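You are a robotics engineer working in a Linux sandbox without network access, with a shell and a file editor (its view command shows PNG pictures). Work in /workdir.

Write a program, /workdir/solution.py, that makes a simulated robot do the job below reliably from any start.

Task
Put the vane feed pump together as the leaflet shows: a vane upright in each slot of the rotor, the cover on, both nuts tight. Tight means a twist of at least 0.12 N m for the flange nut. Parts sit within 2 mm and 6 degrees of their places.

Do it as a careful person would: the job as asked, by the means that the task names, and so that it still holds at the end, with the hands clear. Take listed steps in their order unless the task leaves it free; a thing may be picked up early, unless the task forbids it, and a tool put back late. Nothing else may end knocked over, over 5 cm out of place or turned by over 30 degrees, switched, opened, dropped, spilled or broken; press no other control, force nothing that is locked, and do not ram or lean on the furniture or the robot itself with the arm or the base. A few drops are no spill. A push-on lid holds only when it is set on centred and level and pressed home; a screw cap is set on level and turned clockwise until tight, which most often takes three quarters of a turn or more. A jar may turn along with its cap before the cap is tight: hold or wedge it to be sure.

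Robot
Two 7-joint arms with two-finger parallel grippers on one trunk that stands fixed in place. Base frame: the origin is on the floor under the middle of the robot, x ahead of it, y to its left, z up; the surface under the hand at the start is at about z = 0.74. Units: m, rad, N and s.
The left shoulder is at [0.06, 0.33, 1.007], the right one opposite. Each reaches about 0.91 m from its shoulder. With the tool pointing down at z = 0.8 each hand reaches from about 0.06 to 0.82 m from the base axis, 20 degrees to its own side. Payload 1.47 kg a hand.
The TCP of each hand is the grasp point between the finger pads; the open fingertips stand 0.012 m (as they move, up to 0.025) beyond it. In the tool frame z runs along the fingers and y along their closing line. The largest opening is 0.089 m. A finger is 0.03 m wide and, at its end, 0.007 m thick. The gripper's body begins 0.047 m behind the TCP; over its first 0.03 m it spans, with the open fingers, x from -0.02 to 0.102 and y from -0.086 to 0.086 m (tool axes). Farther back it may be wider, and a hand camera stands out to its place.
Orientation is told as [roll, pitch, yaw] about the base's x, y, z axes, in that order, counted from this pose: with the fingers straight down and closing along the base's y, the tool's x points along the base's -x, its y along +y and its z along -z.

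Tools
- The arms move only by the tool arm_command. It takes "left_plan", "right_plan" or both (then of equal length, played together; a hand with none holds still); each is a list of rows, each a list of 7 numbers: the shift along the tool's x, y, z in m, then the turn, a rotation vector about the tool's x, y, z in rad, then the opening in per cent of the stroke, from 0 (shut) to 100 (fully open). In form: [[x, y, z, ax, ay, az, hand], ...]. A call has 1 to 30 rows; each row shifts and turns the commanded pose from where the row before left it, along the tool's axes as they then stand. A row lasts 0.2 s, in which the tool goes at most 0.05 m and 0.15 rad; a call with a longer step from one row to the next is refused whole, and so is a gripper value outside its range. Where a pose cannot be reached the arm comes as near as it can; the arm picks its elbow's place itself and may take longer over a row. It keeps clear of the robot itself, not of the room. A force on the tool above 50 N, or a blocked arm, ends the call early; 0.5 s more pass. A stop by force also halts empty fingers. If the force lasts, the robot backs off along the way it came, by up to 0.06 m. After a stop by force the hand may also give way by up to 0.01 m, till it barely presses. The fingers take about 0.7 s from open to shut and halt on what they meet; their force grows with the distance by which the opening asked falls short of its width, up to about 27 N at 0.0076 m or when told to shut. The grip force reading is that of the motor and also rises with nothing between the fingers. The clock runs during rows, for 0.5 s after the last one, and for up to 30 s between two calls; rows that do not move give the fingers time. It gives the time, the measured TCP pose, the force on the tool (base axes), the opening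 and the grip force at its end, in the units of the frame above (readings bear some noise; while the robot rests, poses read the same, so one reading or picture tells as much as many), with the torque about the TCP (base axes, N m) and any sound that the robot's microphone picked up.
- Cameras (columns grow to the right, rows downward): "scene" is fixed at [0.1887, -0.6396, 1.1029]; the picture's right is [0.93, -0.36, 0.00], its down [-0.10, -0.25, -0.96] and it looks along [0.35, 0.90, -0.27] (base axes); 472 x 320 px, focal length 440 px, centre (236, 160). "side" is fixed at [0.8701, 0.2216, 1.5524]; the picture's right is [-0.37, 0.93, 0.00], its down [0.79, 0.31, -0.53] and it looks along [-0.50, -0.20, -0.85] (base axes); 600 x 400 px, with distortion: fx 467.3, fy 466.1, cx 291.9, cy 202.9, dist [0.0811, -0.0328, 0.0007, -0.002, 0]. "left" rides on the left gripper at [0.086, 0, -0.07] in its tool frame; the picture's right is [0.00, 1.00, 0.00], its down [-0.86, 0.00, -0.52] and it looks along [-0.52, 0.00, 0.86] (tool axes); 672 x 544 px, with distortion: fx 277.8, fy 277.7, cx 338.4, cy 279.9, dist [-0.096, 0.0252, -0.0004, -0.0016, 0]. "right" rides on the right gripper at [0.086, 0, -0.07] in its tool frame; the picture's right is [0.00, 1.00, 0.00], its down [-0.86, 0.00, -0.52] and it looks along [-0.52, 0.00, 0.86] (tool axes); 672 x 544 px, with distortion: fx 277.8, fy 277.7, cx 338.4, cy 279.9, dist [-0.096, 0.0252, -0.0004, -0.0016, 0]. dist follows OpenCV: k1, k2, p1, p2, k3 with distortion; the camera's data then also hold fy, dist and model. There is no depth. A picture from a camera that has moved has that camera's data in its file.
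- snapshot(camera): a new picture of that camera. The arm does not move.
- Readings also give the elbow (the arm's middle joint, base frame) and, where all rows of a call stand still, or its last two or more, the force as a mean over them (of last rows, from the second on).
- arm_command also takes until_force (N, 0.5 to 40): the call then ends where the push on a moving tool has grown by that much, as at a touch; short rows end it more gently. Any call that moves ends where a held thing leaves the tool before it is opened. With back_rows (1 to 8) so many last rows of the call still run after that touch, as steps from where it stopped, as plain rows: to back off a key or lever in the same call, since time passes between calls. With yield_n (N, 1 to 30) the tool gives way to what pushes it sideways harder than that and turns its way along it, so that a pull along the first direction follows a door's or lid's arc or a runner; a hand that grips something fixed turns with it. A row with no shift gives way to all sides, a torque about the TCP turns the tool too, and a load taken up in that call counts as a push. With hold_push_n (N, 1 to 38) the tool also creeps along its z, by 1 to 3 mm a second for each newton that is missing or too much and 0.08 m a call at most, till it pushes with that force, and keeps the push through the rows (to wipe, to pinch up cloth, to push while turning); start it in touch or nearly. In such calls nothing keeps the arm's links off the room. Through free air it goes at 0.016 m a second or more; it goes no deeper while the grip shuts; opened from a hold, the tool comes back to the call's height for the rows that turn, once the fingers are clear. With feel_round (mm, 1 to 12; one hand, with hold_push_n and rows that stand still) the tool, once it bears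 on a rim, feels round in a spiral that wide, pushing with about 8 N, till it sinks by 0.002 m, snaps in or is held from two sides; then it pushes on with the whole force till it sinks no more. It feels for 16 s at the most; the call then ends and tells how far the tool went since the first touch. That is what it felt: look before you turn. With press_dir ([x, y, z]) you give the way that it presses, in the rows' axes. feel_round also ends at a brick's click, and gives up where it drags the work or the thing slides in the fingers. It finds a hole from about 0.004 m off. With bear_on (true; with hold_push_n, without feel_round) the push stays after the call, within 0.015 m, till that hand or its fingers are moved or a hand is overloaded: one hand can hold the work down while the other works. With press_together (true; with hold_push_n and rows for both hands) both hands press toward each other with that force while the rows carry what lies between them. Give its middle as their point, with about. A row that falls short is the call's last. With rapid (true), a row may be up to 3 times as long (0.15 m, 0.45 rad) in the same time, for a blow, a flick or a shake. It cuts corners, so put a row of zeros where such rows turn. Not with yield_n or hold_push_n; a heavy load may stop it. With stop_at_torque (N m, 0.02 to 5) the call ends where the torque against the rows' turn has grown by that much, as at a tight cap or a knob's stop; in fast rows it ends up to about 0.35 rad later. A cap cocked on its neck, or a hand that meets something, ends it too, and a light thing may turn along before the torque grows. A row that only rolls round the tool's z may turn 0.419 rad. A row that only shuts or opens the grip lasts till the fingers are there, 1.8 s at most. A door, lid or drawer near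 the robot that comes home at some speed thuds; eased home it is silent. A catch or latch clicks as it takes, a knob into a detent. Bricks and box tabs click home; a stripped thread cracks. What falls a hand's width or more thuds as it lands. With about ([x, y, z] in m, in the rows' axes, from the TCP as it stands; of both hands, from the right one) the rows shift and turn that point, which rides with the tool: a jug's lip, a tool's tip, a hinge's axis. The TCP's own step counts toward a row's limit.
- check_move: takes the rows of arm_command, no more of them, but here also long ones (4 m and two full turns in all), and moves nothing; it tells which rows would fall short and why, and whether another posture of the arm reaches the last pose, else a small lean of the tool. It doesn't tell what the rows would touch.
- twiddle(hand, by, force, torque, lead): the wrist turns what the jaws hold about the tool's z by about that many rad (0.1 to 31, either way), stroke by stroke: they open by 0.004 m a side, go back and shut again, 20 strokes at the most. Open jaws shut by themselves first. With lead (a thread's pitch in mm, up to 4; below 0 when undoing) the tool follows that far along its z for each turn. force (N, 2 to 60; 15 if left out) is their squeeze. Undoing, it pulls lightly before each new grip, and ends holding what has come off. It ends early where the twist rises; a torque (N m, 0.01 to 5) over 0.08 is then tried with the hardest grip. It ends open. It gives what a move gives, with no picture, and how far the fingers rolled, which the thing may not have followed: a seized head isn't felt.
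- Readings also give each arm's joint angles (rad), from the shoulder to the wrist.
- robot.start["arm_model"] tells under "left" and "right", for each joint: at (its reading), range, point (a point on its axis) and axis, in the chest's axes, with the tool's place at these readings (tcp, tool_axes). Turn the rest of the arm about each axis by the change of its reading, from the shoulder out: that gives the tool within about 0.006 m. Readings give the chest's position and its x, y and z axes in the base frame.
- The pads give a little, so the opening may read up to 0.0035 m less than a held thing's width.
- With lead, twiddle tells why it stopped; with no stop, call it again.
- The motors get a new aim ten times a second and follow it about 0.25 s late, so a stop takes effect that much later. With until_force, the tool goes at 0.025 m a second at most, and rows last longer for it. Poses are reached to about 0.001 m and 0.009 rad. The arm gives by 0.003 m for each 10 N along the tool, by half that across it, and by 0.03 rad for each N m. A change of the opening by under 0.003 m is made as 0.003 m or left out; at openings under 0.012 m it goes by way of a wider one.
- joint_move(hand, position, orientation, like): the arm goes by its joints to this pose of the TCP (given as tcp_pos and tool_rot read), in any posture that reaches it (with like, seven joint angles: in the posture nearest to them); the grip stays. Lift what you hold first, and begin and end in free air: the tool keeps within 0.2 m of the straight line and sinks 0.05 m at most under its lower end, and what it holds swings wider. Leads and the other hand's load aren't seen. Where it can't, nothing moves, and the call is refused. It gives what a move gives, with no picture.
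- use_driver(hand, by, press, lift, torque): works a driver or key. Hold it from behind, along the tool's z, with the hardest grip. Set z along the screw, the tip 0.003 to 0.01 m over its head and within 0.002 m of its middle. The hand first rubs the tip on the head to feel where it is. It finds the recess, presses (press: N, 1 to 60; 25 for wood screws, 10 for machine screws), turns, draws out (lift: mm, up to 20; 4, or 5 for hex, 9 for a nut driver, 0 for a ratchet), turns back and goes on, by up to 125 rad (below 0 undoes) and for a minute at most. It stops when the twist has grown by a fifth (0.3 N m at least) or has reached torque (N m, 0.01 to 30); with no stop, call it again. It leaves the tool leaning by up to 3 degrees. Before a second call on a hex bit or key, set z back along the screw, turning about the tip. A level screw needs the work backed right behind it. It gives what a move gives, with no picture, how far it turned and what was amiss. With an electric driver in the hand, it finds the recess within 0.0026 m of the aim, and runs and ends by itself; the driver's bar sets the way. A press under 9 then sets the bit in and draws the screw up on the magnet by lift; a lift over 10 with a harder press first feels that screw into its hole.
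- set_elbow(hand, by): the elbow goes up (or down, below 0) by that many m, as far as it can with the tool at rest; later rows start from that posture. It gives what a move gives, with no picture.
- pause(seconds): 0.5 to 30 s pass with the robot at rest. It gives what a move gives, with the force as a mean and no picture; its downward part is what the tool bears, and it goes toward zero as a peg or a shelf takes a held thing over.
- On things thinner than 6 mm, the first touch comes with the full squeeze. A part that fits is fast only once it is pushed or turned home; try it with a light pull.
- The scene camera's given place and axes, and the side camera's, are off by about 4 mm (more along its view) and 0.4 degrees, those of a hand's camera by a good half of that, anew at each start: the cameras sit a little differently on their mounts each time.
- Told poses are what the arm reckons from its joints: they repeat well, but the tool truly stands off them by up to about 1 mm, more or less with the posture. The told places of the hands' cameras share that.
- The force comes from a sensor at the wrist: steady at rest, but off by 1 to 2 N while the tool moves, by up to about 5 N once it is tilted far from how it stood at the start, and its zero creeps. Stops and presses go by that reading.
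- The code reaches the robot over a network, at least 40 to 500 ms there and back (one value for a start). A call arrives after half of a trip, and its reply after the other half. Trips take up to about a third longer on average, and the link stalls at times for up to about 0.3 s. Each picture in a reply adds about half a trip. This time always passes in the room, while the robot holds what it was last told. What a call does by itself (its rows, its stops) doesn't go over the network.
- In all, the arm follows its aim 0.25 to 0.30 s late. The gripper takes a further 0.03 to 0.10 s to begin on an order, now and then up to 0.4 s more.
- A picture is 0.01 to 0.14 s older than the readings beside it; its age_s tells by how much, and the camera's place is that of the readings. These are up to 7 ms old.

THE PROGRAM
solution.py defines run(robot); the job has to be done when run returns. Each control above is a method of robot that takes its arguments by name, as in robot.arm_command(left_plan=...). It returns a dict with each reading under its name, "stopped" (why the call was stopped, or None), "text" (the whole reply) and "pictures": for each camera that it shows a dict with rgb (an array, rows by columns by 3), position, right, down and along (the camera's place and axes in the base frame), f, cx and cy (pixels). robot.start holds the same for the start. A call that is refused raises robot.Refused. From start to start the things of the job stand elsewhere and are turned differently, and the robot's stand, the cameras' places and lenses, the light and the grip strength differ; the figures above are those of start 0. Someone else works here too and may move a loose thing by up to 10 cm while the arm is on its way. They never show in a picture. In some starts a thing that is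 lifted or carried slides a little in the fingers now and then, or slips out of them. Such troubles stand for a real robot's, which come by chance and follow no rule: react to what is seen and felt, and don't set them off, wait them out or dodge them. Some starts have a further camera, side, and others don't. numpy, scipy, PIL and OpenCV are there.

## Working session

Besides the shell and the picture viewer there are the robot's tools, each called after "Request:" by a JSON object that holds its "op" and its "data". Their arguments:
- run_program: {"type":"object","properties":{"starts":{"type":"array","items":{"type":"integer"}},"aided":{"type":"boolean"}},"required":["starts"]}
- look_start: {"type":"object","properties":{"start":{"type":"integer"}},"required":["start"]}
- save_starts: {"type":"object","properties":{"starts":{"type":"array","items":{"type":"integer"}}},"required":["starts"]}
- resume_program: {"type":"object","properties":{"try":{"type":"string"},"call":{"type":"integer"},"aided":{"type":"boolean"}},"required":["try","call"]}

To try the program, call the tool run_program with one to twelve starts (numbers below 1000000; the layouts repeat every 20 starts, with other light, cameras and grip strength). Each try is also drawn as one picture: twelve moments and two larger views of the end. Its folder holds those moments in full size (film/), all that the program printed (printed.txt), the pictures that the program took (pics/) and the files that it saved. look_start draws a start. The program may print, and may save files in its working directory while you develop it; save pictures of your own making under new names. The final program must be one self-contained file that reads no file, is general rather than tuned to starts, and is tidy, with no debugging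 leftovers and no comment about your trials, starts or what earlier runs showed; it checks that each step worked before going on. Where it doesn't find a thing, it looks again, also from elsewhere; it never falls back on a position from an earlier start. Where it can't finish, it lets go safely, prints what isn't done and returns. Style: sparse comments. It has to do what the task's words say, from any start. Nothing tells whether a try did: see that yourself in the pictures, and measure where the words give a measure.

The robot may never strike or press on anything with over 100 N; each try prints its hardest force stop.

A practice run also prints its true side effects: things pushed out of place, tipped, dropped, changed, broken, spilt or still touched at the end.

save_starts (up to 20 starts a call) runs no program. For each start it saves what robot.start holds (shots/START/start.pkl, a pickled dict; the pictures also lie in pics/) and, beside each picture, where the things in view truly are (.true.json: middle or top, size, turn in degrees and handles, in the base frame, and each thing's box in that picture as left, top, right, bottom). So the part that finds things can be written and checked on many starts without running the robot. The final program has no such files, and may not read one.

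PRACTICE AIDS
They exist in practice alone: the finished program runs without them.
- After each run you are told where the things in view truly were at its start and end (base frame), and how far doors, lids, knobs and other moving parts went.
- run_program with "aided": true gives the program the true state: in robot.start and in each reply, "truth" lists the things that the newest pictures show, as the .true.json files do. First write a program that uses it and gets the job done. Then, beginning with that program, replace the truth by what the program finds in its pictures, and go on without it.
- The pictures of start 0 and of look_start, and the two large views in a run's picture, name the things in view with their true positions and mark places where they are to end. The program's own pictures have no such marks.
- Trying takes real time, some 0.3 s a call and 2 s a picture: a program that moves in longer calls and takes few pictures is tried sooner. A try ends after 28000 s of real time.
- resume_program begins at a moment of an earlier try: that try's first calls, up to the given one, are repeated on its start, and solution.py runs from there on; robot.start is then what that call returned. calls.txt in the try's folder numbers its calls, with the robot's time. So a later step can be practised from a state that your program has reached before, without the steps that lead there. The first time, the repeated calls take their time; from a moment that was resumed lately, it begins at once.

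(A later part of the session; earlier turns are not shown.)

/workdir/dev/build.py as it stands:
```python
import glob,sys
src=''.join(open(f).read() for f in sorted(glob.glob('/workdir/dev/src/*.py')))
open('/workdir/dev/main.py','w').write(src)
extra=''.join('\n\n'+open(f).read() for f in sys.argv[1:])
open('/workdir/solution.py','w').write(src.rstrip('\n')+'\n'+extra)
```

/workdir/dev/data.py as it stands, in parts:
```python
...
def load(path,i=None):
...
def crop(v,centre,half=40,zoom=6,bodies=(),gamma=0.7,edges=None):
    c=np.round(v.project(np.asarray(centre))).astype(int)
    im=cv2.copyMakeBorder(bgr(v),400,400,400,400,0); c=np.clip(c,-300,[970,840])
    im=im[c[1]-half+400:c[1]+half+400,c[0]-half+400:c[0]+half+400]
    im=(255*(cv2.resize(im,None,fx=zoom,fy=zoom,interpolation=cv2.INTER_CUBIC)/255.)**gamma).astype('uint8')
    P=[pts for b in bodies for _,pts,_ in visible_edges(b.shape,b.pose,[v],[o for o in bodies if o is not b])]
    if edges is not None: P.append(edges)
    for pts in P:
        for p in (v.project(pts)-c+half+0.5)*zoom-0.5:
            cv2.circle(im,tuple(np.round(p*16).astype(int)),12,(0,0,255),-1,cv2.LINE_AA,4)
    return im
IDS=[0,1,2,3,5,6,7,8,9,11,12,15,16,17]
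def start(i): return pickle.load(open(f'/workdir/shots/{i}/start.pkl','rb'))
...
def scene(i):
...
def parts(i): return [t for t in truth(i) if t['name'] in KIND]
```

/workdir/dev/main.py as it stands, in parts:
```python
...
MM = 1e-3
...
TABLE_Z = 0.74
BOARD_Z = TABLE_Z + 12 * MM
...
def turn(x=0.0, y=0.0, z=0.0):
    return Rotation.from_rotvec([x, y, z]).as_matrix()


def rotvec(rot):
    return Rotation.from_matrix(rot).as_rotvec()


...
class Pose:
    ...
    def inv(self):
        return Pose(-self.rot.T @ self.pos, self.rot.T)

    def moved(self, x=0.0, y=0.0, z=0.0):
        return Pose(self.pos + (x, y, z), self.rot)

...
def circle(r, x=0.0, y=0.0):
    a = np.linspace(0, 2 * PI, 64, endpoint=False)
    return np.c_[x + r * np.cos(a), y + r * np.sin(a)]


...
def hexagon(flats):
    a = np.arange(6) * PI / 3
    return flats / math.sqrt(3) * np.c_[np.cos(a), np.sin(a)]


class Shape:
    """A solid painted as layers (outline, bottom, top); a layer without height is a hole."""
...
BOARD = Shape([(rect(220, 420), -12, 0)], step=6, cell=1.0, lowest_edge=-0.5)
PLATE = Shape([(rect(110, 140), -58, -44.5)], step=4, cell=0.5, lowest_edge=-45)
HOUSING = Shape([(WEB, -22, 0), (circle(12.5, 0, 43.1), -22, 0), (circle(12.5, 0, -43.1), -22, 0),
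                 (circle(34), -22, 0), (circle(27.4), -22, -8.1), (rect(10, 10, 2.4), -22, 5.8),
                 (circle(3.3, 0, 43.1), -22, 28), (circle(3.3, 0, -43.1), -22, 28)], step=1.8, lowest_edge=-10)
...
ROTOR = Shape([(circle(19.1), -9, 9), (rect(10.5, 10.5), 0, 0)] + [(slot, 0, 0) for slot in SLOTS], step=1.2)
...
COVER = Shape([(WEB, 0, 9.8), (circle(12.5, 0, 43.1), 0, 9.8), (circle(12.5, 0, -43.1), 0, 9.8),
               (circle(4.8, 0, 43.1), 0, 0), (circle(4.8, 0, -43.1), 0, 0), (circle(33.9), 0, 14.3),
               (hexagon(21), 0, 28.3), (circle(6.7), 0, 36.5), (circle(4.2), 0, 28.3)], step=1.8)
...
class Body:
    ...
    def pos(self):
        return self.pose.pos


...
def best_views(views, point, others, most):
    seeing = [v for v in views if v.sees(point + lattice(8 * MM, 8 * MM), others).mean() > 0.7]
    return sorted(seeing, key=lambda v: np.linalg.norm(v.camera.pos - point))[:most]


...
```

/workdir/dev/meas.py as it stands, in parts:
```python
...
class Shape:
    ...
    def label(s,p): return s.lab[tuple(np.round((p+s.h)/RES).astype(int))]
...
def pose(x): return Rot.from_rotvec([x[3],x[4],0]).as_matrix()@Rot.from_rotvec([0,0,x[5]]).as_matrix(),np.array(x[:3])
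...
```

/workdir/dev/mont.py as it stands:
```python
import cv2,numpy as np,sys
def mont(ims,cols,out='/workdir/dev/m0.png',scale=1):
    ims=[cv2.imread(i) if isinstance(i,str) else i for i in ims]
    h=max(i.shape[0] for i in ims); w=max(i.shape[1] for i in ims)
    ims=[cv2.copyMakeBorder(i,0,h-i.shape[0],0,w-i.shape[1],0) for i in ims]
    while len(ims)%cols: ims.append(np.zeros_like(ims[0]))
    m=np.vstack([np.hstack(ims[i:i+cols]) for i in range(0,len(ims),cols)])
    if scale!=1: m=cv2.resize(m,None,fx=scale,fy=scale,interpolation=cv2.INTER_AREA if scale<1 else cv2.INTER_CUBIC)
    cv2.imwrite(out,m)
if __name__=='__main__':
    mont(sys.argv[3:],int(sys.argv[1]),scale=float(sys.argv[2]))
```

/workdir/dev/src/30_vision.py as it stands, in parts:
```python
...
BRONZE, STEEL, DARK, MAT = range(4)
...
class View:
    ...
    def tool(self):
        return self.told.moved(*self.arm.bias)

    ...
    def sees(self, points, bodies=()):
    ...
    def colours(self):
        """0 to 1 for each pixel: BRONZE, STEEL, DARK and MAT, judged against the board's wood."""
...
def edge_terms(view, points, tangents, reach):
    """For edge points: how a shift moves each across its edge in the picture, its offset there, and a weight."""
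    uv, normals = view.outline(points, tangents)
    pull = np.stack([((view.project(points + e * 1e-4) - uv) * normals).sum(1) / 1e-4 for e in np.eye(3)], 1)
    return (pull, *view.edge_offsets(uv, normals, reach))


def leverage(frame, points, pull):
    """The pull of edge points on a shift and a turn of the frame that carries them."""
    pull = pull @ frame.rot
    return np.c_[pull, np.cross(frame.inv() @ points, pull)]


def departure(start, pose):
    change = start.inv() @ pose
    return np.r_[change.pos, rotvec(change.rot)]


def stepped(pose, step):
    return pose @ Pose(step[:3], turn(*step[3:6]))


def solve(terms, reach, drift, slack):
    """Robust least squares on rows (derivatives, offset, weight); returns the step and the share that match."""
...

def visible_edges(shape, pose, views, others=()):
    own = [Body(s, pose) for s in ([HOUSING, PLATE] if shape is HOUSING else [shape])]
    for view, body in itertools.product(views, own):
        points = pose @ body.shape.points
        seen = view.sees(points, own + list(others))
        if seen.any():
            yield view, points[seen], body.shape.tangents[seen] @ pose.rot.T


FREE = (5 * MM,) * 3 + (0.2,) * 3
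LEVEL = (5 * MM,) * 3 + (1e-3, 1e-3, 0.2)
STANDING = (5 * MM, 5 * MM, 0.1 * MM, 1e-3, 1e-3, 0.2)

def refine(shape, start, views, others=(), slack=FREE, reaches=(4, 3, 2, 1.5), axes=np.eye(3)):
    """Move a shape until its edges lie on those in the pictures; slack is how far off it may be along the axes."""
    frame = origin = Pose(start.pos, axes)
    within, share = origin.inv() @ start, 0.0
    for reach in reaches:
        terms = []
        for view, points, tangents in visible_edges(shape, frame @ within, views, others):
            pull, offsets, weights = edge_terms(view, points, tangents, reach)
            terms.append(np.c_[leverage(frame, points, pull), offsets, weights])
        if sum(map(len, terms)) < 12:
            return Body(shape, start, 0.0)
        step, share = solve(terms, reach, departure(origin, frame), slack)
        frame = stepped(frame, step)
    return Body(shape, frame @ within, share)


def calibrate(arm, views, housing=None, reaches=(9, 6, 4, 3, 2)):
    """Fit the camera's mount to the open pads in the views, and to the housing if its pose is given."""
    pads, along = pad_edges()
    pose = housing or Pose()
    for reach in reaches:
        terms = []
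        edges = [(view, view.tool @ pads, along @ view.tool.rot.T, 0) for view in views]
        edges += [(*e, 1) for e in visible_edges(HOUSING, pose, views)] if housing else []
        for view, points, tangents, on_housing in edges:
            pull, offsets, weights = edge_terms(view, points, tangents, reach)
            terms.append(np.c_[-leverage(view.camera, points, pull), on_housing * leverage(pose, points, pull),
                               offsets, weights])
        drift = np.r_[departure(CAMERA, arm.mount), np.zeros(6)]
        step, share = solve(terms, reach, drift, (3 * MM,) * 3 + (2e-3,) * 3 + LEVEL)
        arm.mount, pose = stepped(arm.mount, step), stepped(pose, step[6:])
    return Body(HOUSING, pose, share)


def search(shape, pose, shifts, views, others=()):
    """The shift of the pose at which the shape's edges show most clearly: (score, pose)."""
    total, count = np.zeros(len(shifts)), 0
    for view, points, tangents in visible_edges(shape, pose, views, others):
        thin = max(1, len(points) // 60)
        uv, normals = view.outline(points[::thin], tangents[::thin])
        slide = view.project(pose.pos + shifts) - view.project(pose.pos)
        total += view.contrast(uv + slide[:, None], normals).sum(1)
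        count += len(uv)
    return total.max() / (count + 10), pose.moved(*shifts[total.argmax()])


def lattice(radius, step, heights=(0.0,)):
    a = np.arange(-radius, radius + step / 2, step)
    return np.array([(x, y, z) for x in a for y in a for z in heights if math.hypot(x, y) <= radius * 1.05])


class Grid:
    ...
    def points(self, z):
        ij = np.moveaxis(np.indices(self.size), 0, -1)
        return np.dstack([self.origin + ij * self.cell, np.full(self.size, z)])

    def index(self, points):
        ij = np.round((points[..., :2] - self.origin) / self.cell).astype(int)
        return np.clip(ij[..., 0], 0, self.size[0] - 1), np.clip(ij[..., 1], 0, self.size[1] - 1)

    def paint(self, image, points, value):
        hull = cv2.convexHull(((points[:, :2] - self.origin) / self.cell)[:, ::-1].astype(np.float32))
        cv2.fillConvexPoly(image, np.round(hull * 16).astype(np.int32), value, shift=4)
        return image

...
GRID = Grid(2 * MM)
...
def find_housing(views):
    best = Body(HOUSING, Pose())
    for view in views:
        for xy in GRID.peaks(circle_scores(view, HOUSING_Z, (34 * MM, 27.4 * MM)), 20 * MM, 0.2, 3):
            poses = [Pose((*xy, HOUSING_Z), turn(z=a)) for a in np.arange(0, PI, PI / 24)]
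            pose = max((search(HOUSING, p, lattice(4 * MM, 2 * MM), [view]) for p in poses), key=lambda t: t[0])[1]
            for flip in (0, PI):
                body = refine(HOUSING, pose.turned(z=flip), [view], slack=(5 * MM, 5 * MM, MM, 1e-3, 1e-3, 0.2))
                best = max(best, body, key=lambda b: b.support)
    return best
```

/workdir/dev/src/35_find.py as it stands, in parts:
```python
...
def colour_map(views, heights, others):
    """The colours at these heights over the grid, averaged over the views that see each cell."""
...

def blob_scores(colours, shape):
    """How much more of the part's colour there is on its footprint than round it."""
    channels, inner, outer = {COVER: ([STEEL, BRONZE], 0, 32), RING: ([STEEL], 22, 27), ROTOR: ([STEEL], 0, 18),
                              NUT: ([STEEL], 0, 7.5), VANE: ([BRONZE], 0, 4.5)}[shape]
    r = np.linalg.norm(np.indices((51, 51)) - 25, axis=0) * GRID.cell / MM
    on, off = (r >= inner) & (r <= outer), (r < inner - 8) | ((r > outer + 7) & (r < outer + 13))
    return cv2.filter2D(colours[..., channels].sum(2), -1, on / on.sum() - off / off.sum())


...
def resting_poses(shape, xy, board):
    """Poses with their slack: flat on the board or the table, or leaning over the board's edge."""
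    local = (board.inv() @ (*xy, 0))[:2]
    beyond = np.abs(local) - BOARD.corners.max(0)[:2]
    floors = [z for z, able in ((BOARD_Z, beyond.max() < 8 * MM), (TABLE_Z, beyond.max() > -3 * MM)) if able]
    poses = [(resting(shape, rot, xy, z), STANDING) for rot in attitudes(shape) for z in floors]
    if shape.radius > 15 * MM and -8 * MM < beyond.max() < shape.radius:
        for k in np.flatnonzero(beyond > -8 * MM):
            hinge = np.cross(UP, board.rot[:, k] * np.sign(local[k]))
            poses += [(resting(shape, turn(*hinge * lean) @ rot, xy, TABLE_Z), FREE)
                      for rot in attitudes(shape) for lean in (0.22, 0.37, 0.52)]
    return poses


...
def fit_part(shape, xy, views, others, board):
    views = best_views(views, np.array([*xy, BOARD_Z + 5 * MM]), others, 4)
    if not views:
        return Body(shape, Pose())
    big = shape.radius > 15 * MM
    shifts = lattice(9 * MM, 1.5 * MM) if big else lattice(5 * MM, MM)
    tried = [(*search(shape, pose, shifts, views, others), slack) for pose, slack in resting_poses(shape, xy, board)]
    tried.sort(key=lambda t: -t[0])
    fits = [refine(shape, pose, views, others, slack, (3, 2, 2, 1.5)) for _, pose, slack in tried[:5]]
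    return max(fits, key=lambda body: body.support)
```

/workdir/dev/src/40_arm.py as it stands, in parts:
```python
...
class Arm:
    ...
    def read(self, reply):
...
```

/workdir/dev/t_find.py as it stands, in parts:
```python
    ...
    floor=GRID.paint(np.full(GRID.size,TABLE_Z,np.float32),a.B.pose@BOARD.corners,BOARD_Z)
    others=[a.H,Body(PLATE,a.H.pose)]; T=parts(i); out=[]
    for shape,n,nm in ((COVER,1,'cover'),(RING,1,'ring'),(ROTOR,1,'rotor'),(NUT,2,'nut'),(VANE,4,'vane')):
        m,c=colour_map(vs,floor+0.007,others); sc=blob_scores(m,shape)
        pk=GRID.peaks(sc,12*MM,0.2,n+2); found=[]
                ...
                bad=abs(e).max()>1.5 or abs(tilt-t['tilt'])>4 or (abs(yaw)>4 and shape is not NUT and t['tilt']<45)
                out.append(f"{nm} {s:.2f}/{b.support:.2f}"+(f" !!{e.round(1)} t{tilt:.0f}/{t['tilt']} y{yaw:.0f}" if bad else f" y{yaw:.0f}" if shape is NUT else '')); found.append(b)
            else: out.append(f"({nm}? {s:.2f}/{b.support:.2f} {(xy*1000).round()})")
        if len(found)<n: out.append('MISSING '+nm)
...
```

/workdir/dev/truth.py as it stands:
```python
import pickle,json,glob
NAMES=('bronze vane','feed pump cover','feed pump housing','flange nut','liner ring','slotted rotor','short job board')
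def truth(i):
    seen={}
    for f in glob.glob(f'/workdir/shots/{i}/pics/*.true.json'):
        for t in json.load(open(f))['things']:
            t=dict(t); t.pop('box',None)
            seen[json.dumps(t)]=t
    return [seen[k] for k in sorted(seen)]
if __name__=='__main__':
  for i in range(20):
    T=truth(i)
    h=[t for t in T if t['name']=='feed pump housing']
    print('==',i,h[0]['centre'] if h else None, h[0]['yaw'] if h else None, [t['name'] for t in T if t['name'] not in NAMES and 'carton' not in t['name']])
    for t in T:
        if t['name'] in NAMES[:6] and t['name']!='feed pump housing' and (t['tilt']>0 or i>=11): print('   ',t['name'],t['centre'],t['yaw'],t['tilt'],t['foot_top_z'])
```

View /workdir/dev/m0.png

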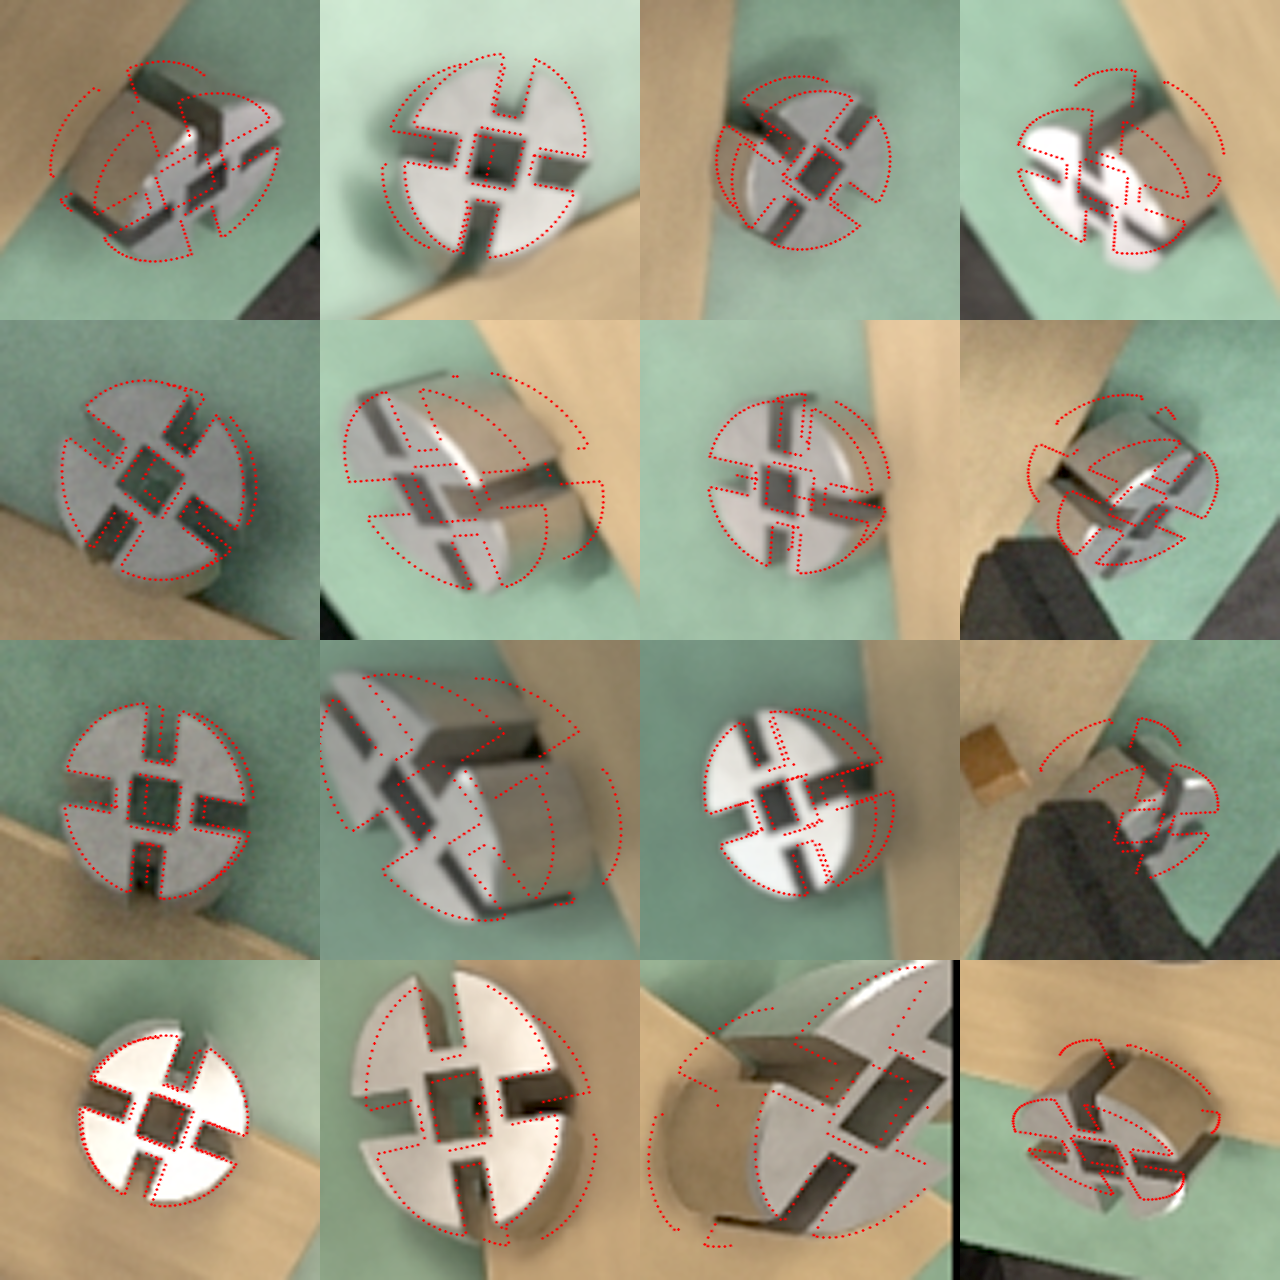

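```bash
cd /workdir/dev; python3 - <<'E'
s=open('src/35_find.py').read()
s=s.replace("-8 * MM < beyond.max() < shape.radius:","-8 * MM < beyond.max() < shape.radius + 10 * MM:")
s=s.replace("shifts = lattice(9 * MM, 1.5 * MM) if big else lattice(5 * MM, MM)","shifts, reaches = (lattice(9 * MM, MM), (5, 4, 3, 2, 1.5)) if big else (lattice(5 * MM, MM), (3, 2, 2, 1.5))")
s=s.replace("slack, (3, 2, 2, 1.5)) for _, pose, slack in tried[:5]]","slack, reaches) for _, pose, slack in tried[:6]]")
s=s.replace('''def blob_scores(''','''def disc(radius):
    return cv2.getStructuringElement(cv2.MORPH_ELLIPSE, (2 * round(radius / GRID.cell) + 1,) * 2)


def large_patches(mask):
    """The patches of a mask that are wider than any part."""
    mask = cv2.morphologyEx(mask.astype(np.uint8), cv2.MORPH_CLOSE, disc(2 * MM))
    patches = cv2.morphologyEx(mask, cv2.MORPH_OPEN, disc(42 * MM))
    for _ in range(12):
        patches = cv2.dilate(patches, disc(2 * MM)) & mask
    return patches > 0


def floor_map(board):
    return GRID.paint(np.full(GRID.size, TABLE_Z, np.float32), board @ BOARD.corners, BOARD_Z)


def clutter_map(colours, board):
    """Heights over the table to keep above: flat cardboard is low, anything else may rise steeply."""
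    beside = floor_map(board) < BOARD_Z - MM
    bare = colours[..., MAT] > 0.5
    labels = ndimage.label(bare & beside)[0]
    bare = labels == np.bincount(labels[labels > 0], minlength=1).argmax()
    card = large_patches(beside & (colours.sum(2) < 0.4))
    things = large_patches(beside & ~bare & ~card)
    drop = things & (GRID.points(0)[..., 0] < board.pos[0] - 0.11) & (ndimage.uniform_filter(colours[..., DARK], 15) > 0.4)
    depth = ndimage.distance_transform_edt(things & ~drop) * GRID.cell
    return np.where(depth > 0, np.clip(15 * MM + 1.5 * depth, 35 * MM, 0.2), 10 * MM * card), things


def blob_scores(''')
open('src/35_find.py','w').write(s)
s=open('t_find.py').read()
s=s.replace("    others=[a.H,Body(PLATE,a.H.pose)]; T=parts(i); out=[]","    others=[a.H,Body(PLATE,a.H.pose)]; T=parts(i); out=[]\n    m,c=colour_map(vs,TABLE_Z+0.003,others); cl,things=clutter_map(m,a.B.pose); IM.append(np.dstack([np.clip(cl*3000,0,255),things*90+(floor>.745)*60,m[...,0]*255]).astype('uint8'))")
s=s.replace("res={}","res={}; IM=[]").replace("sc=blob_scores(m,shape)","sc=blob_scores(m,shape)*~ndimage.binary_dilation(things,iterations=3)")
s+="mont(IM,4,scale=.7)\n"
open('t_find.py','w').write(s)
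E
python3 build.py; python3 t_find.py | sed -E 's/ y-?(2[4-9]|30)//g; s/ 0\./ ./g; s/\/0\./\/./g' 
```

```text
0 6.5 cover .69/.84; (cover? .39/.22 [ 898. -372.]); (cover? .35/.17 [606. 214.]); ring .66/.79; rotor .64/.78; (rotor? .43/.19 [ 304. -436.]); (rotor? .34/.22 [ 898. -374.]); nut .94/.74 y-6; nut .93/.73; (nut? .48/.49 [ 310. -464.]); (nut? .34/.34 [ 870. -360.]); vane .94/.85; vane .85/.84; vane .68/.75; vane .62/.86; (vane? .57/.54 [734. 524.]); (vane? .24/.40 [ 398. -326.])
1 7.1 cover .44/.82; (cover? .40/.20 [532. 118.]); (cover? .37/.26 [ 502. -226.]); ring .82/.79; (ring? .22/.18 [ 862. -480.]); rotor .73/.83; (rotor? .42/.27 [252. 488.]); (rotor? .34/.24 [ 838. -470.]); nut .95/.59 !![-0.5 -0.8  .2] t99/95 y3; nut .92/.79; (nut? .36/.37 [ 822. -460.]); (nut? .33/.66 [262. 490.]); vane .97/.92; vane .93/.83; vane .91/.84; vane .89/.88; (vane? .52/.50 [688. 448.]); (vane? .51/.51 [682. 422.])
2 8.1 cover .48/.75; (cover? .37/.22 [ 558. -214.]); (cover? .36/.22 [566. 138.]); ring .63/.80; (ring? .22/.14 [ 864. -480.]); rotor .76/.83; (rotor? .42/.21 [254. 486.]); (rotor? .36/.16 [ 836. -468.]); nut .88/.72; nut .83/.76; (nut? .37/.32 [256. 492.]); (nut? .35/.24 [ 824. -460.]); vane .85/.80; vane .78/.95; vane .69/.74; vane .65/.88; (vane? .53/.44 [686. 418.]); (vane? .50/.52 [690. 444.])
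3 9.1 cover .56/.80; (cover? .47/.23 [336.  16.]); (cover? .33/.18 [386. -50.]); ring .70/.80; rotor .78/.78; (rotor? .49/.23 [252. 428.]); (rotor? .28/.16 [458.  42.]); nut .95/.81; nut .94/.77; (nut? .37/.27 [262. 436.]); (nut? .24/.00 [274. 486.]); vane .97/.89; vane .90/.82; vane .87/.81; vane .63/.72 !![ .1 -0.2 -0.1] t0/0 y-5; (vane? .52/.38 [684. 366.]); (vane? .49/.50 [688. 392.])
5 8.2 cover .60/.77; (cover? .36/.11 [ 548. -212.]); (cover? .36/.11 [ 550. -212.]); ring .72/.77; rotor .85/.88; (rotor? .44/.19 [304. 436.]); (rotor? .32/.19 [ 898. -522.]); nut .90/.64; nut .81/.69; (nut? .36/.24 [312. 442.]); (nut? .33/.38 [ 872. -510.]); vane .93/.79; vane .91/.85; vane .78/.76 !![ .4  .3 -0. ] t0/0 y-14; (vane? .56/.44 [740. 398.]); vane .52/.82; (vane? .31/.49 [ 568. -476.])
6 9.1 cover .55/.78; (cover? .40/.23 [ 784. -214.]); (cover? .34/.15 [428.  42.]); ring .63/.78; (ring? .34/.22 [ 786. -216.]); (ring? .31/.19 [ 828. -228.]); rotor .69/.84; (rotor? .49/.31 [ 772. -222.]); (rotor? .46/.18 [ 772. -176.]); nut .91/.73; nut .91/.72; (nut? .53/.46 [ 766. -232.]); (nut? .49/.00 [ 362. -466.]); vane .89/.75; vane .78/.79; vane .78/.69; vane .67/.80; (vane? .54/.38 [790. 536.]); (vane? .37/.43 [ 828. -220.])
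7 7.8 cover .58/.82; (cover? .31/.17 [376.  44.]); (cover? .29/.22 [520.  88.]); ring .64/.67; (ring? .20/.22 [382.  76.]); rotor .66/.87; (rotor? .44/.21 [306. 482.]); (rotor? .34/.24 [ 898. -470.]); nut .91/.70; nut .90/.74; (nut? .46/.29 [310. 492.]); (nut? .35/.21 [ 878. -460.]); vane .95/.83; vane .91/.76; vane .91/.72; vane .73/.80; (vane? .49/.44 [744. 448.]); (vane? .49/.42 [740. 430.])
8 7.1 cover .60/.77; (cover? .33/.19 [548.  94.]); (cover? .32/.20 [656. 120.]); ring .61/.77; rotor .80/.86; (rotor? .45/.23 [356. 484.]); (rotor? .40/.20 [ 356. -524.]); nut .90/.78; nut .87/.76; (nut? .38/.25 [358. 492.]); (nut? .34/.37 [ 362. -546.]); vane .94/.81; vane .93/.83; vane .87/.84; vane .62/.84; (vane? .53/.57 [792. 448.]); (vane? .53/.43 [788. 432.])
9 7.0 cover .57/.77; (cover? .33/.17 [542. 152.]); (cover? .33/.15 [368. 112.]); ring .73/.76; rotor .72/.75; (rotor? .42/.21 [ 254. -494.]); (rotor? .33/.28 [ 826. -418.]); nut .92/.73; nut .91/.78; (nut? .50/.00 [ 262. -524.]); (nut? .37/.28 [ 820. -408.]); vane .92/.80; vane .76/.76; vane .66/.76; vane .61/.83 !![ .2 -0.2 -0. ] t0/0 y-7; (vane? .53/.51 [688. 496.]); (vane? .52/.50 [684. 478.])
11 6.6 cover .67/.84; (cover? .38/.23 [490. 236.]); (cover? .35/.20 [404. 236.]); ring .76/.80; (ring? .21/.30 [ 816. -380.]); (ring? .20/.20 [406. 200.]); rotor .80/.84; (rotor? .42/.34 [ 202. -444.]); (rotor? .32/.33 [ 788. -370.]); nut .91/.66; nut .91/.77; (nut? .50/.00 [ 212. -480.]); (nut? .43/.13 [858. 282.]); vane .88/.82; vane .84/.80; vane .67/.76; vane .54/.81; (vane? .50/.32 [638. 538.]); (vane? .34/.53 [ 524. -326.])
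12 10.0 (cover? .61/.18 [588. 174.]); (cover? .43/.22 [ 504. -176.]); (cover? .40/.26 [ 558. -186.]); MISSING cover; ring .83/.78; (ring? .31/.29 [ 528. -190.]); (ring? .29/.24 [ 528. -174.]); rotor .71/.79; (rotor? .62/.34 [ 494. -180.]); (rotor? .53/.31 [ 564. -184.]); nut .96/.74; nut .94/.73; (nut? .54/.39 [ 480. -174.]); (nut? .50/.00 [ 262. -524.]); vane .95/.85; vane .93/.83; vane .88/.76; vane .77/.84; (vane? .60/.46 [ 530. -182.]); (vane? .54/.43 [680. 454.])
15 7.7 cover .68/.84; (cover? .34/.13 [430. 104.]); (cover? .34/.13 [430. 108.]); ring .56/.84; rotor .80/.91; (rotor? .40/.19 [204. 492.]); (rotor? .32/.23 [ 786. -468.]); nut .93/.75; nut .89/.74; (nut? .34/.32 [212. 494.]); (nut? .34/.36 [ 774. -460.]); vane .89/.84; vane .64/.75; vane .54/.76; (vane? .53/.37 [644. 454.]); (vane? .49/.34 [640. 436.]); vane .32/.91
16 8.6 cover .46/.78; (cover? .40/.14 [696. 118.]); (cover? .39/.16 [616. 114.]); ring .80/.78; (ring? .22/.16 [660. 126.]); rotor .84/.77; (rotor? .44/.24 [352. 486.]); (rotor? .38/.19 [ 356. -526.]); nut .89/.69; nut .88/.67; (nut? .35/.28 [ 360. -542.]); (nut? .31/.35 [362. 496.]); vane .98/.77; vane .97/.85; vane .87/.90; vane .75/.80; (vane? .62/.39 [782. 414.]); (vane? .48/.51 [790. 446.])
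17 8.7 cover .59/.71; (cover? .36/.19 [ 748. -162.]); (cover? .36/.19 [394. 242.]); ring .73/.64; (ring? .37/.18 [ 746. -156.]); (ring? .31/.19 [ 718. -182.]); rotor .70/.53 !![ 1.7 -0.1 -3. ] t13/0 y0; (rotor? .56/.23 [ 686. -166.]); (rotor? .44/.22 [ 302. -440.]); nut .92/.59 !![-0.3  .1  .2] t99/92 y5; nut .89/.67; (nut? .54/.32 [ 726. -214.]); (nut? .49/.31 [ 708. -198.]); vane .89/.55; vane .85/.65 !![0.  .6 . ] t0/0 y-6; vane .70/.70; vane .68/.80; (vane? .57/.63 [730. 520.]); (vane? .42/.47 [ 568. -326.])
```

View /workdir/dev/m0.png

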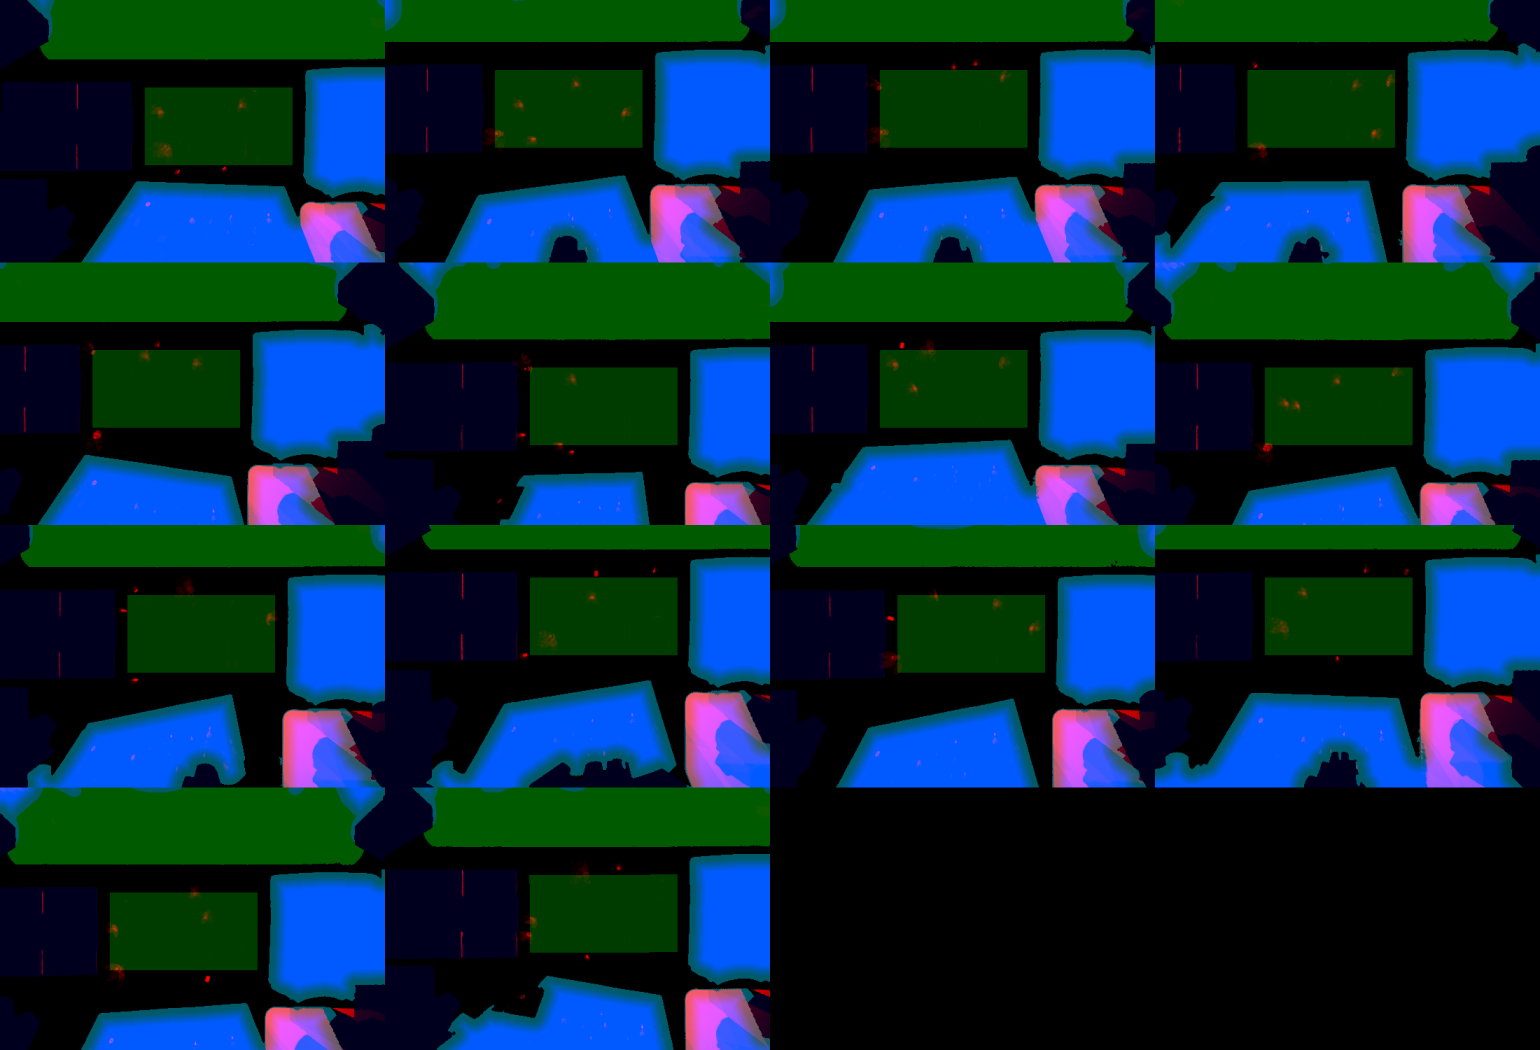

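```bash
cd /workdir/dev; cat > t_dbg.py <<'E'
from data import *
ims=[]
arms,V=scene(12); a=arms['left']; vs=[v for v in V if v.tag[:3] in('sur','hou')]
others=[a.H,Body(PLATE,a.H.pose)]
m,c=colour_map(vs,floor_map(a.B.pose)+0.007,others)
i,j=GRID.index(np.array([.528,-.176])); ims.append(cv2.resize((m[i-40:i+40,j-40:j+40][...,[1,3,0]]*255).astype('uint8'),(320,320)))
print(blob_scores(m,COVER)[i-12:i+13:4,j-12:j+13:4])
ims+=[crop(v,[.528,-.176,.76],80,2) for v in best_views(vs,np.array([.528,-.176,.76]),others,4)]
arms,V=scene(17); a=arms['left']; vs=[v for v in V if v.tag[:3] in('sur','hou')]
b=Body(ROTOR,Pose((.402,.234,.761),turn(z=math.radians(95))))
bv=best_views(V,b.pos,[a.H],5); print([(v.tag[:9],v.arm.hand) for v in bv])
ims+=[crop(v,b.pos,40,4,[b]) for v in bv]
for v in V:
    if v.arm is a: print(v.tag[:9],(refine(HOUSING,a.H.pose,[v],slack=LEVEL).pos-a.H.pos)*1000, rotvec(v.entry['rot'].T@v.tool.rot)*1000, v.entry['meta'].get('age_s'))
mont(ims,5)
E
python3 t_dbg.py
```

```text
[[0.21 0.33 0.4  0.43 0.39 0.27 0.13]
 [0.14 0.25 0.37 0.4  0.35 0.23 0.12]
 [0.16 0.22 0.32 0.33 0.28 0.22 0.14]
 [0.18 0.21 0.36 0.34 0.29 0.24 0.16]
 [0.17 0.24 0.34 0.33 0.27 0.23 0.16]
 [0.18 0.3  0.37 0.3  0.24 0.18 0.12]
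 [0.28 0.35 0.38 0.35 0.27 0.15 0.07]]
[('close lin', 'left'), ('close slo', 'left'), ('close bro', 'left'), ('survey0', 'left'), ('survey2', 'right')]
survey0 [-0.28 -0.24  0.49] [-1.81 -0.28  0.66] 0.048
survey1 [ 0.13 -0.62 -1.68] [-0.81 -1.53  2.65] 0.049
survey2 [-0.33 -0.02 -1.01] [-1.29 -1.08  0.48] 0.046
housing0 [-0.09  0.07 -0.09] [ 0.37 -0.61  1.39] 0.024
housing1 [-0.09  0.06 -0.55] [ 1.13 -1.04  1.8 ] 0.035
housing2 [0.06 0.2  0.25] [-1.78 -0.06  1.23] 0.037
close lin [0.73 0.41 0.07] [ 0.24 -1.13  1.24] 0.048
close slo [0.19 0.44 0.33] [-1.72 -0.51  1.4 ] 0.038
close bro [ 0.05  0.39 -0.34] [-0.69 -0.26  1.09] 0.042
```

View /workdir/dev/m0.png

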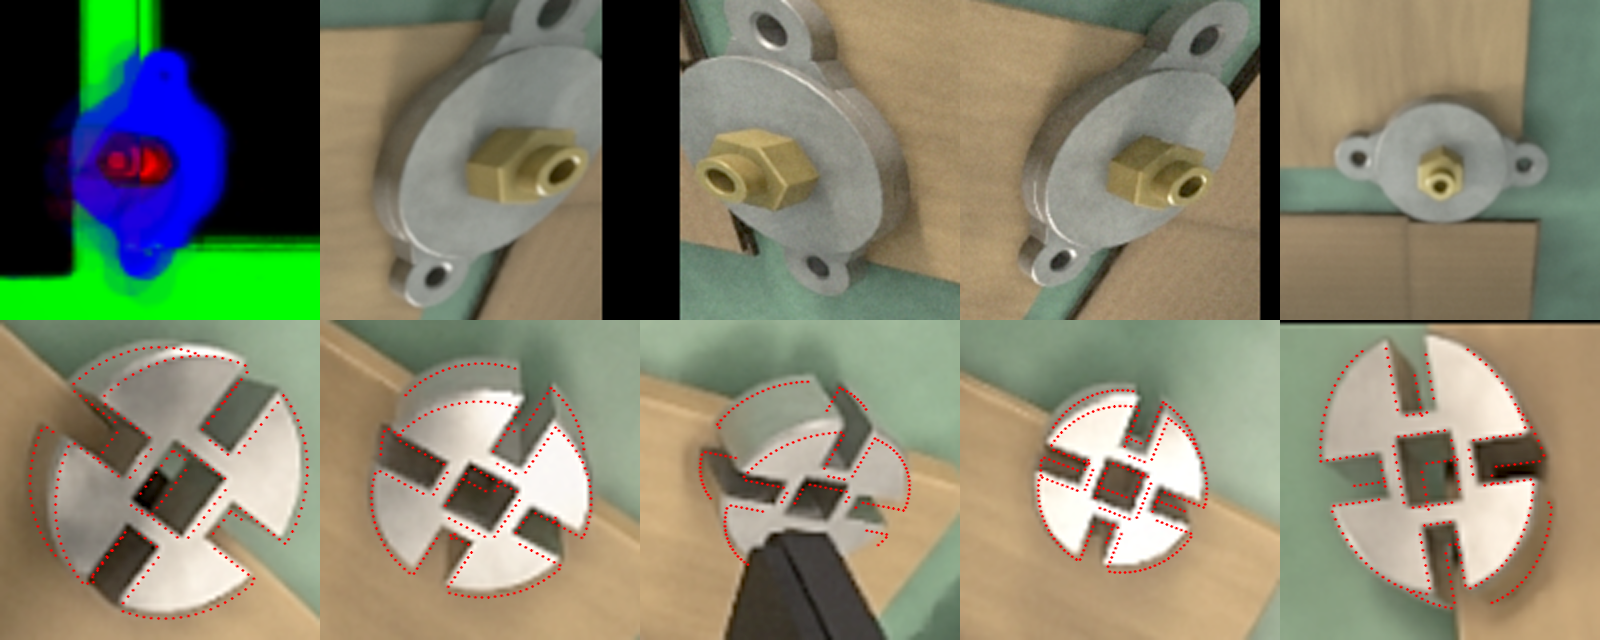

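```bash
cd /workdir/dev; python3 - <<'E'
s=open('src/30_vision.py').read()
a=s.index("def visible_edges("); b=s.index("FREE = ")
s=s[:a]+'''def visible_edges(shape, pose, view, others=()):
    shapes = [HOUSING, PLATE] if shape is HOUSING else [shape]
    points, tangents = pose @ np.vstack([s.points for s in shapes]), np.vstack([s.tangents for s in shapes])
    seen = view.sees(points, [Body(s, pose) for s in shapes] + list(others))
    return points[seen], tangents[seen] @ pose.rot.T


'''+s[b:]
a=s.index("def refine("); b=s.index("def calibrate(")
s=s[:a]+'''def refine(shape, start, views, others=(), slack=FREE, reaches=(4, 3, 2, 1.5), axes=np.eye(3)):
    """Move a shape until its edges lie on those in the pictures; slack is how far off it may be along the axes.

    Where there are several views, each may be misplaced a little.
    """
    frame = origin = Pose(start.pos, axes)
    within, errors, share = origin.inv() @ start, np.zeros((len(views), 3)), 0.0
    slack = np.r_[slack, np.full(errors.size, 0.2 * MM if len(views) > 1 else 1e-6)]
    for reach in reaches:
        terms = []
        for k, view in enumerate(views):
            points, tangents = visible_edges(shape, (frame @ within).moved(*errors[k]), view, others)
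            if len(points):
                pull, offsets, weights = edge_terms(view, points, tangents, reach)
                terms.append(np.c_[leverage(frame, points, pull), np.kron(np.eye(len(views))[k], pull),
                                   offsets, weights])
        if sum(map(len, terms)) < 6:
            return Body(shape, start, 0.0)
        step, share = solve(terms, reach, np.r_[departure(origin, frame), errors.ravel()], slack)
        frame, errors = stepped(frame, step), errors + step[6:].reshape(-1, 3)
    return Body(shape, frame @ within, share)


'''+s[b:]
s=s.replace("edges += [(*e, 1) for e in visible_edges(HOUSING, pose, views)] if housing else []\n        for view, points, tangents, on_housing in edges:",
"edges += [(view, *visible_edges(HOUSING, pose, view), 1) for view in views if housing]\n        for view, points, tangents, on_housing in (e for e in edges if len(e[1])):")
s=s.replace('''    for view, points, tangents in visible_edges(shape, pose, views, others):
        thin = max(1, len(points) // 60)
''','''    for view in views:
        points, tangents = visible_edges(shape, pose, view, others)
        if not len(points):
            continue
        thin = max(1, len(points) // 60)
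''')
open('src/30_vision.py','w').write(s)
s=open('data.py').read()
s=s.replace("P=[pts for b in bodies for _,pts,_ in visible_edges(b.shape,b.pose,[v],[o for o in bodies if o is not b])]","P=[visible_edges(b.shape,b.pose,v,[o for o in bodies if o is not b])[0] for b in bodies]")
open('data.py','w').write(s)
s=open('t_find.py').read()
s=s.replace("m,c=colour_map(vs,floor+0.007,others); sc=","m,c=colour_map(vs,floor+(0.016 if shape is COVER else 0.007),others); sc=").replace("iterations=3)","iterations=3)*ndimage.binary_dilation(floor>.745,iterations=70)")
s=s.replace("""out.append(f"{nm} {s:.2f}/{b.support:.2f}"+""","""out.append(f"{nm[:2]} {s:.2f}/{b.support:.2f}"+""").replace("else: out.append(f\"({nm}?","elif b.support>.33: out.append(f\"({nm}?")
open('t_find.py','w').write(s)
E
python3 build.py; python3 t_find.py | sed -E 's/ y-?(2[4-9]|30)//g; s/ 0\./ ./g; s/\/0\./\/./g'
cat > t_nut.py <<'E'
from data import *
F=pickle.load(open('found.pkl','rb'))
S=[]
for i in IDS[:9]:
    arms,V=scene(i)
    for k,p in F[i]:
        if k=='flange nut': S.append((p,best_views(V,p.pos,[arms['left'].H],3)))
def ev(af=13.5,top=6,fr=9,ft=-4,bore=4.2):
    sh=Shape([(circle(fr),-6,ft),(hexagon(af),-6,top),(circle(bore),0,0)],step=.9)
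    return round(float(np.mean([refine(sh,p,vs,slack=STANDING if p.tilt<1 else FREE,reaches=(2,1.5,1.5)).support for p,vs in S])),3)
print('af',[(x,ev(af=x)) for x in (12.5,13,13.5,14,14.5,15,15.5)])
print('top',[(x,ev(top=x)) for x in (5,5.5,6,6.5)])
print('fr',[(x,ev(fr=x)) for x in (8.4,8.7,9,9.3)])
print('ft',[(x,ev(ft=x)) for x in (-5,-4.5,-4,-3.5,-3)])
print('bore',[(x,ev(bore=x)) for x in (3.6,3.9,4.2,4.5,4.8)])
E
python3 t_nut.py
```

```text
0 7.4 co .70/.84; ri .66/.80; ro .64/.82; nu .94/.77 y-6; nu .93/.77; va .94/.85; va .85/.85; va .68/.76; va .62/.87
1 6.9 co .50/.83; ri .82/.80; ro .73/.87; nu .95/.59 !![-0.5 -0.8  .2] t99/95 y3; nu .92/.82; va .97/.94; va .93/.84; va .91/.86; va .89/.87
2 7.5 co .53/.85; ri .63/.85; ro .76/.85; nu .88/.77; nu .83/.78; va .85/.81; va .78/.97; va .69/.76; va .65/.92
3 7.5 co .61/.80; ri .70/.82; ro .78/.81; nu .95/.82; nu .94/.78; va .97/.90; va .90/.84; va .87/.84; va .63/.74 !![ .2  .1 -0.1] t0/0 y-6
5 8.0 co .63/.79; ri .72/.81; ro .85/.90; nu .90/.69; nu .81/.73; va .93/.81; va .91/.84; va .78/.76 !![ .4  .3 -0. ] t0/0 y-14; va .52/.82
6 9.2 co .58/.78; ri .63/.78; ro .69/.84; nu .91/.73; nu .91/.76; va .89/.76 !![-0.2  .  -0. ] t0/0 y-5; va .78/.79; va .78/.82; va .67/.84
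7 8.0 co .63/.83; ri .64/.67; ro .66/.87; nu .91/.75; nu .90/.74; va .95/.88; va .91/.79; va .91/.75; va .73/.83
8 8.3 co .63/.84; ri .61/.78; ro .80/.90; (rotor? .35/.35 [ 508. -232.]); nu .90/.79; nu .87/.78; va .94/.86; va .93/.84; va .87/.87; va .62/.83
9 8.2 co .65/.81; ri .73/.78; ro .72/.84; nu .92/.75; nu .91/.79; va .92/.83; va .76/.79; va .66/.75; va .61/.85 !![ .3 -0.1 -0. ] t0/0 y-7
11 7.5 co .67/.84; ri .76/.82; ro .80/.86; (rotor? .30/.51 [ 322. -148.]); nu .91/.68; nu .91/.81; va .88/.84; va .84/.82; va .67/.75; va .54/.87
12 8.3 co .45/.77; ri .83/.79; ro .71/.81; nu .96/.75; nu .94/.76; va .95/.89; va .93/.83; va .88/.81; va .77/.86
15 8.9 co .69/.85; ri .56/.84; ro .80/.91; nu .93/.76; nu .89/.75; (nut? .33/.34 [292. 178.]); va .89/.86; va .64/.76; va .54/.79; va .32/.90
16 8.3 co .52/.80; ri .80/.81; ro .84/.83; nu .89/.72; nu .88/.72; va .98/.80; va .97/.87; va .87/.89; va .75/.79
17 9.1 co .63/.84; ri .73/.75; ro .70/.85; nu .92/.62 !![-0.3  .1  .2] t99/92 y5; nu .89/.69; (nut? .49/.43 [ 678. -172.]); (nut? .46/.34 [ 702. -194.]); va .89/.81; va .85/.84; va .70/.85; va .68/.92
af [(12.5, 0.608), (13, 0.674), (13.5, 0.781), (14, 0.813), (14.5, 0.815), (15, 0.733), (15.5, 0.627)]
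top [(5, 0.732), (5.5, 0.764), (6, 0.781), (6.5, 0.781)]
fr [(8.4, 0.652), (8.7, 0.736), (9, 0.781), (9.3, 0.752)]
ft [(-5, 0.79), (-4.5, 0.794), (-4, 0.781), (-3.5, 0.759), (-3, 0.736)]
bore [(3.6, 0.712), (3.9, 0.764), (4.2, 0.781), (4.5, 0.761), (4.8, 0.673)]
```

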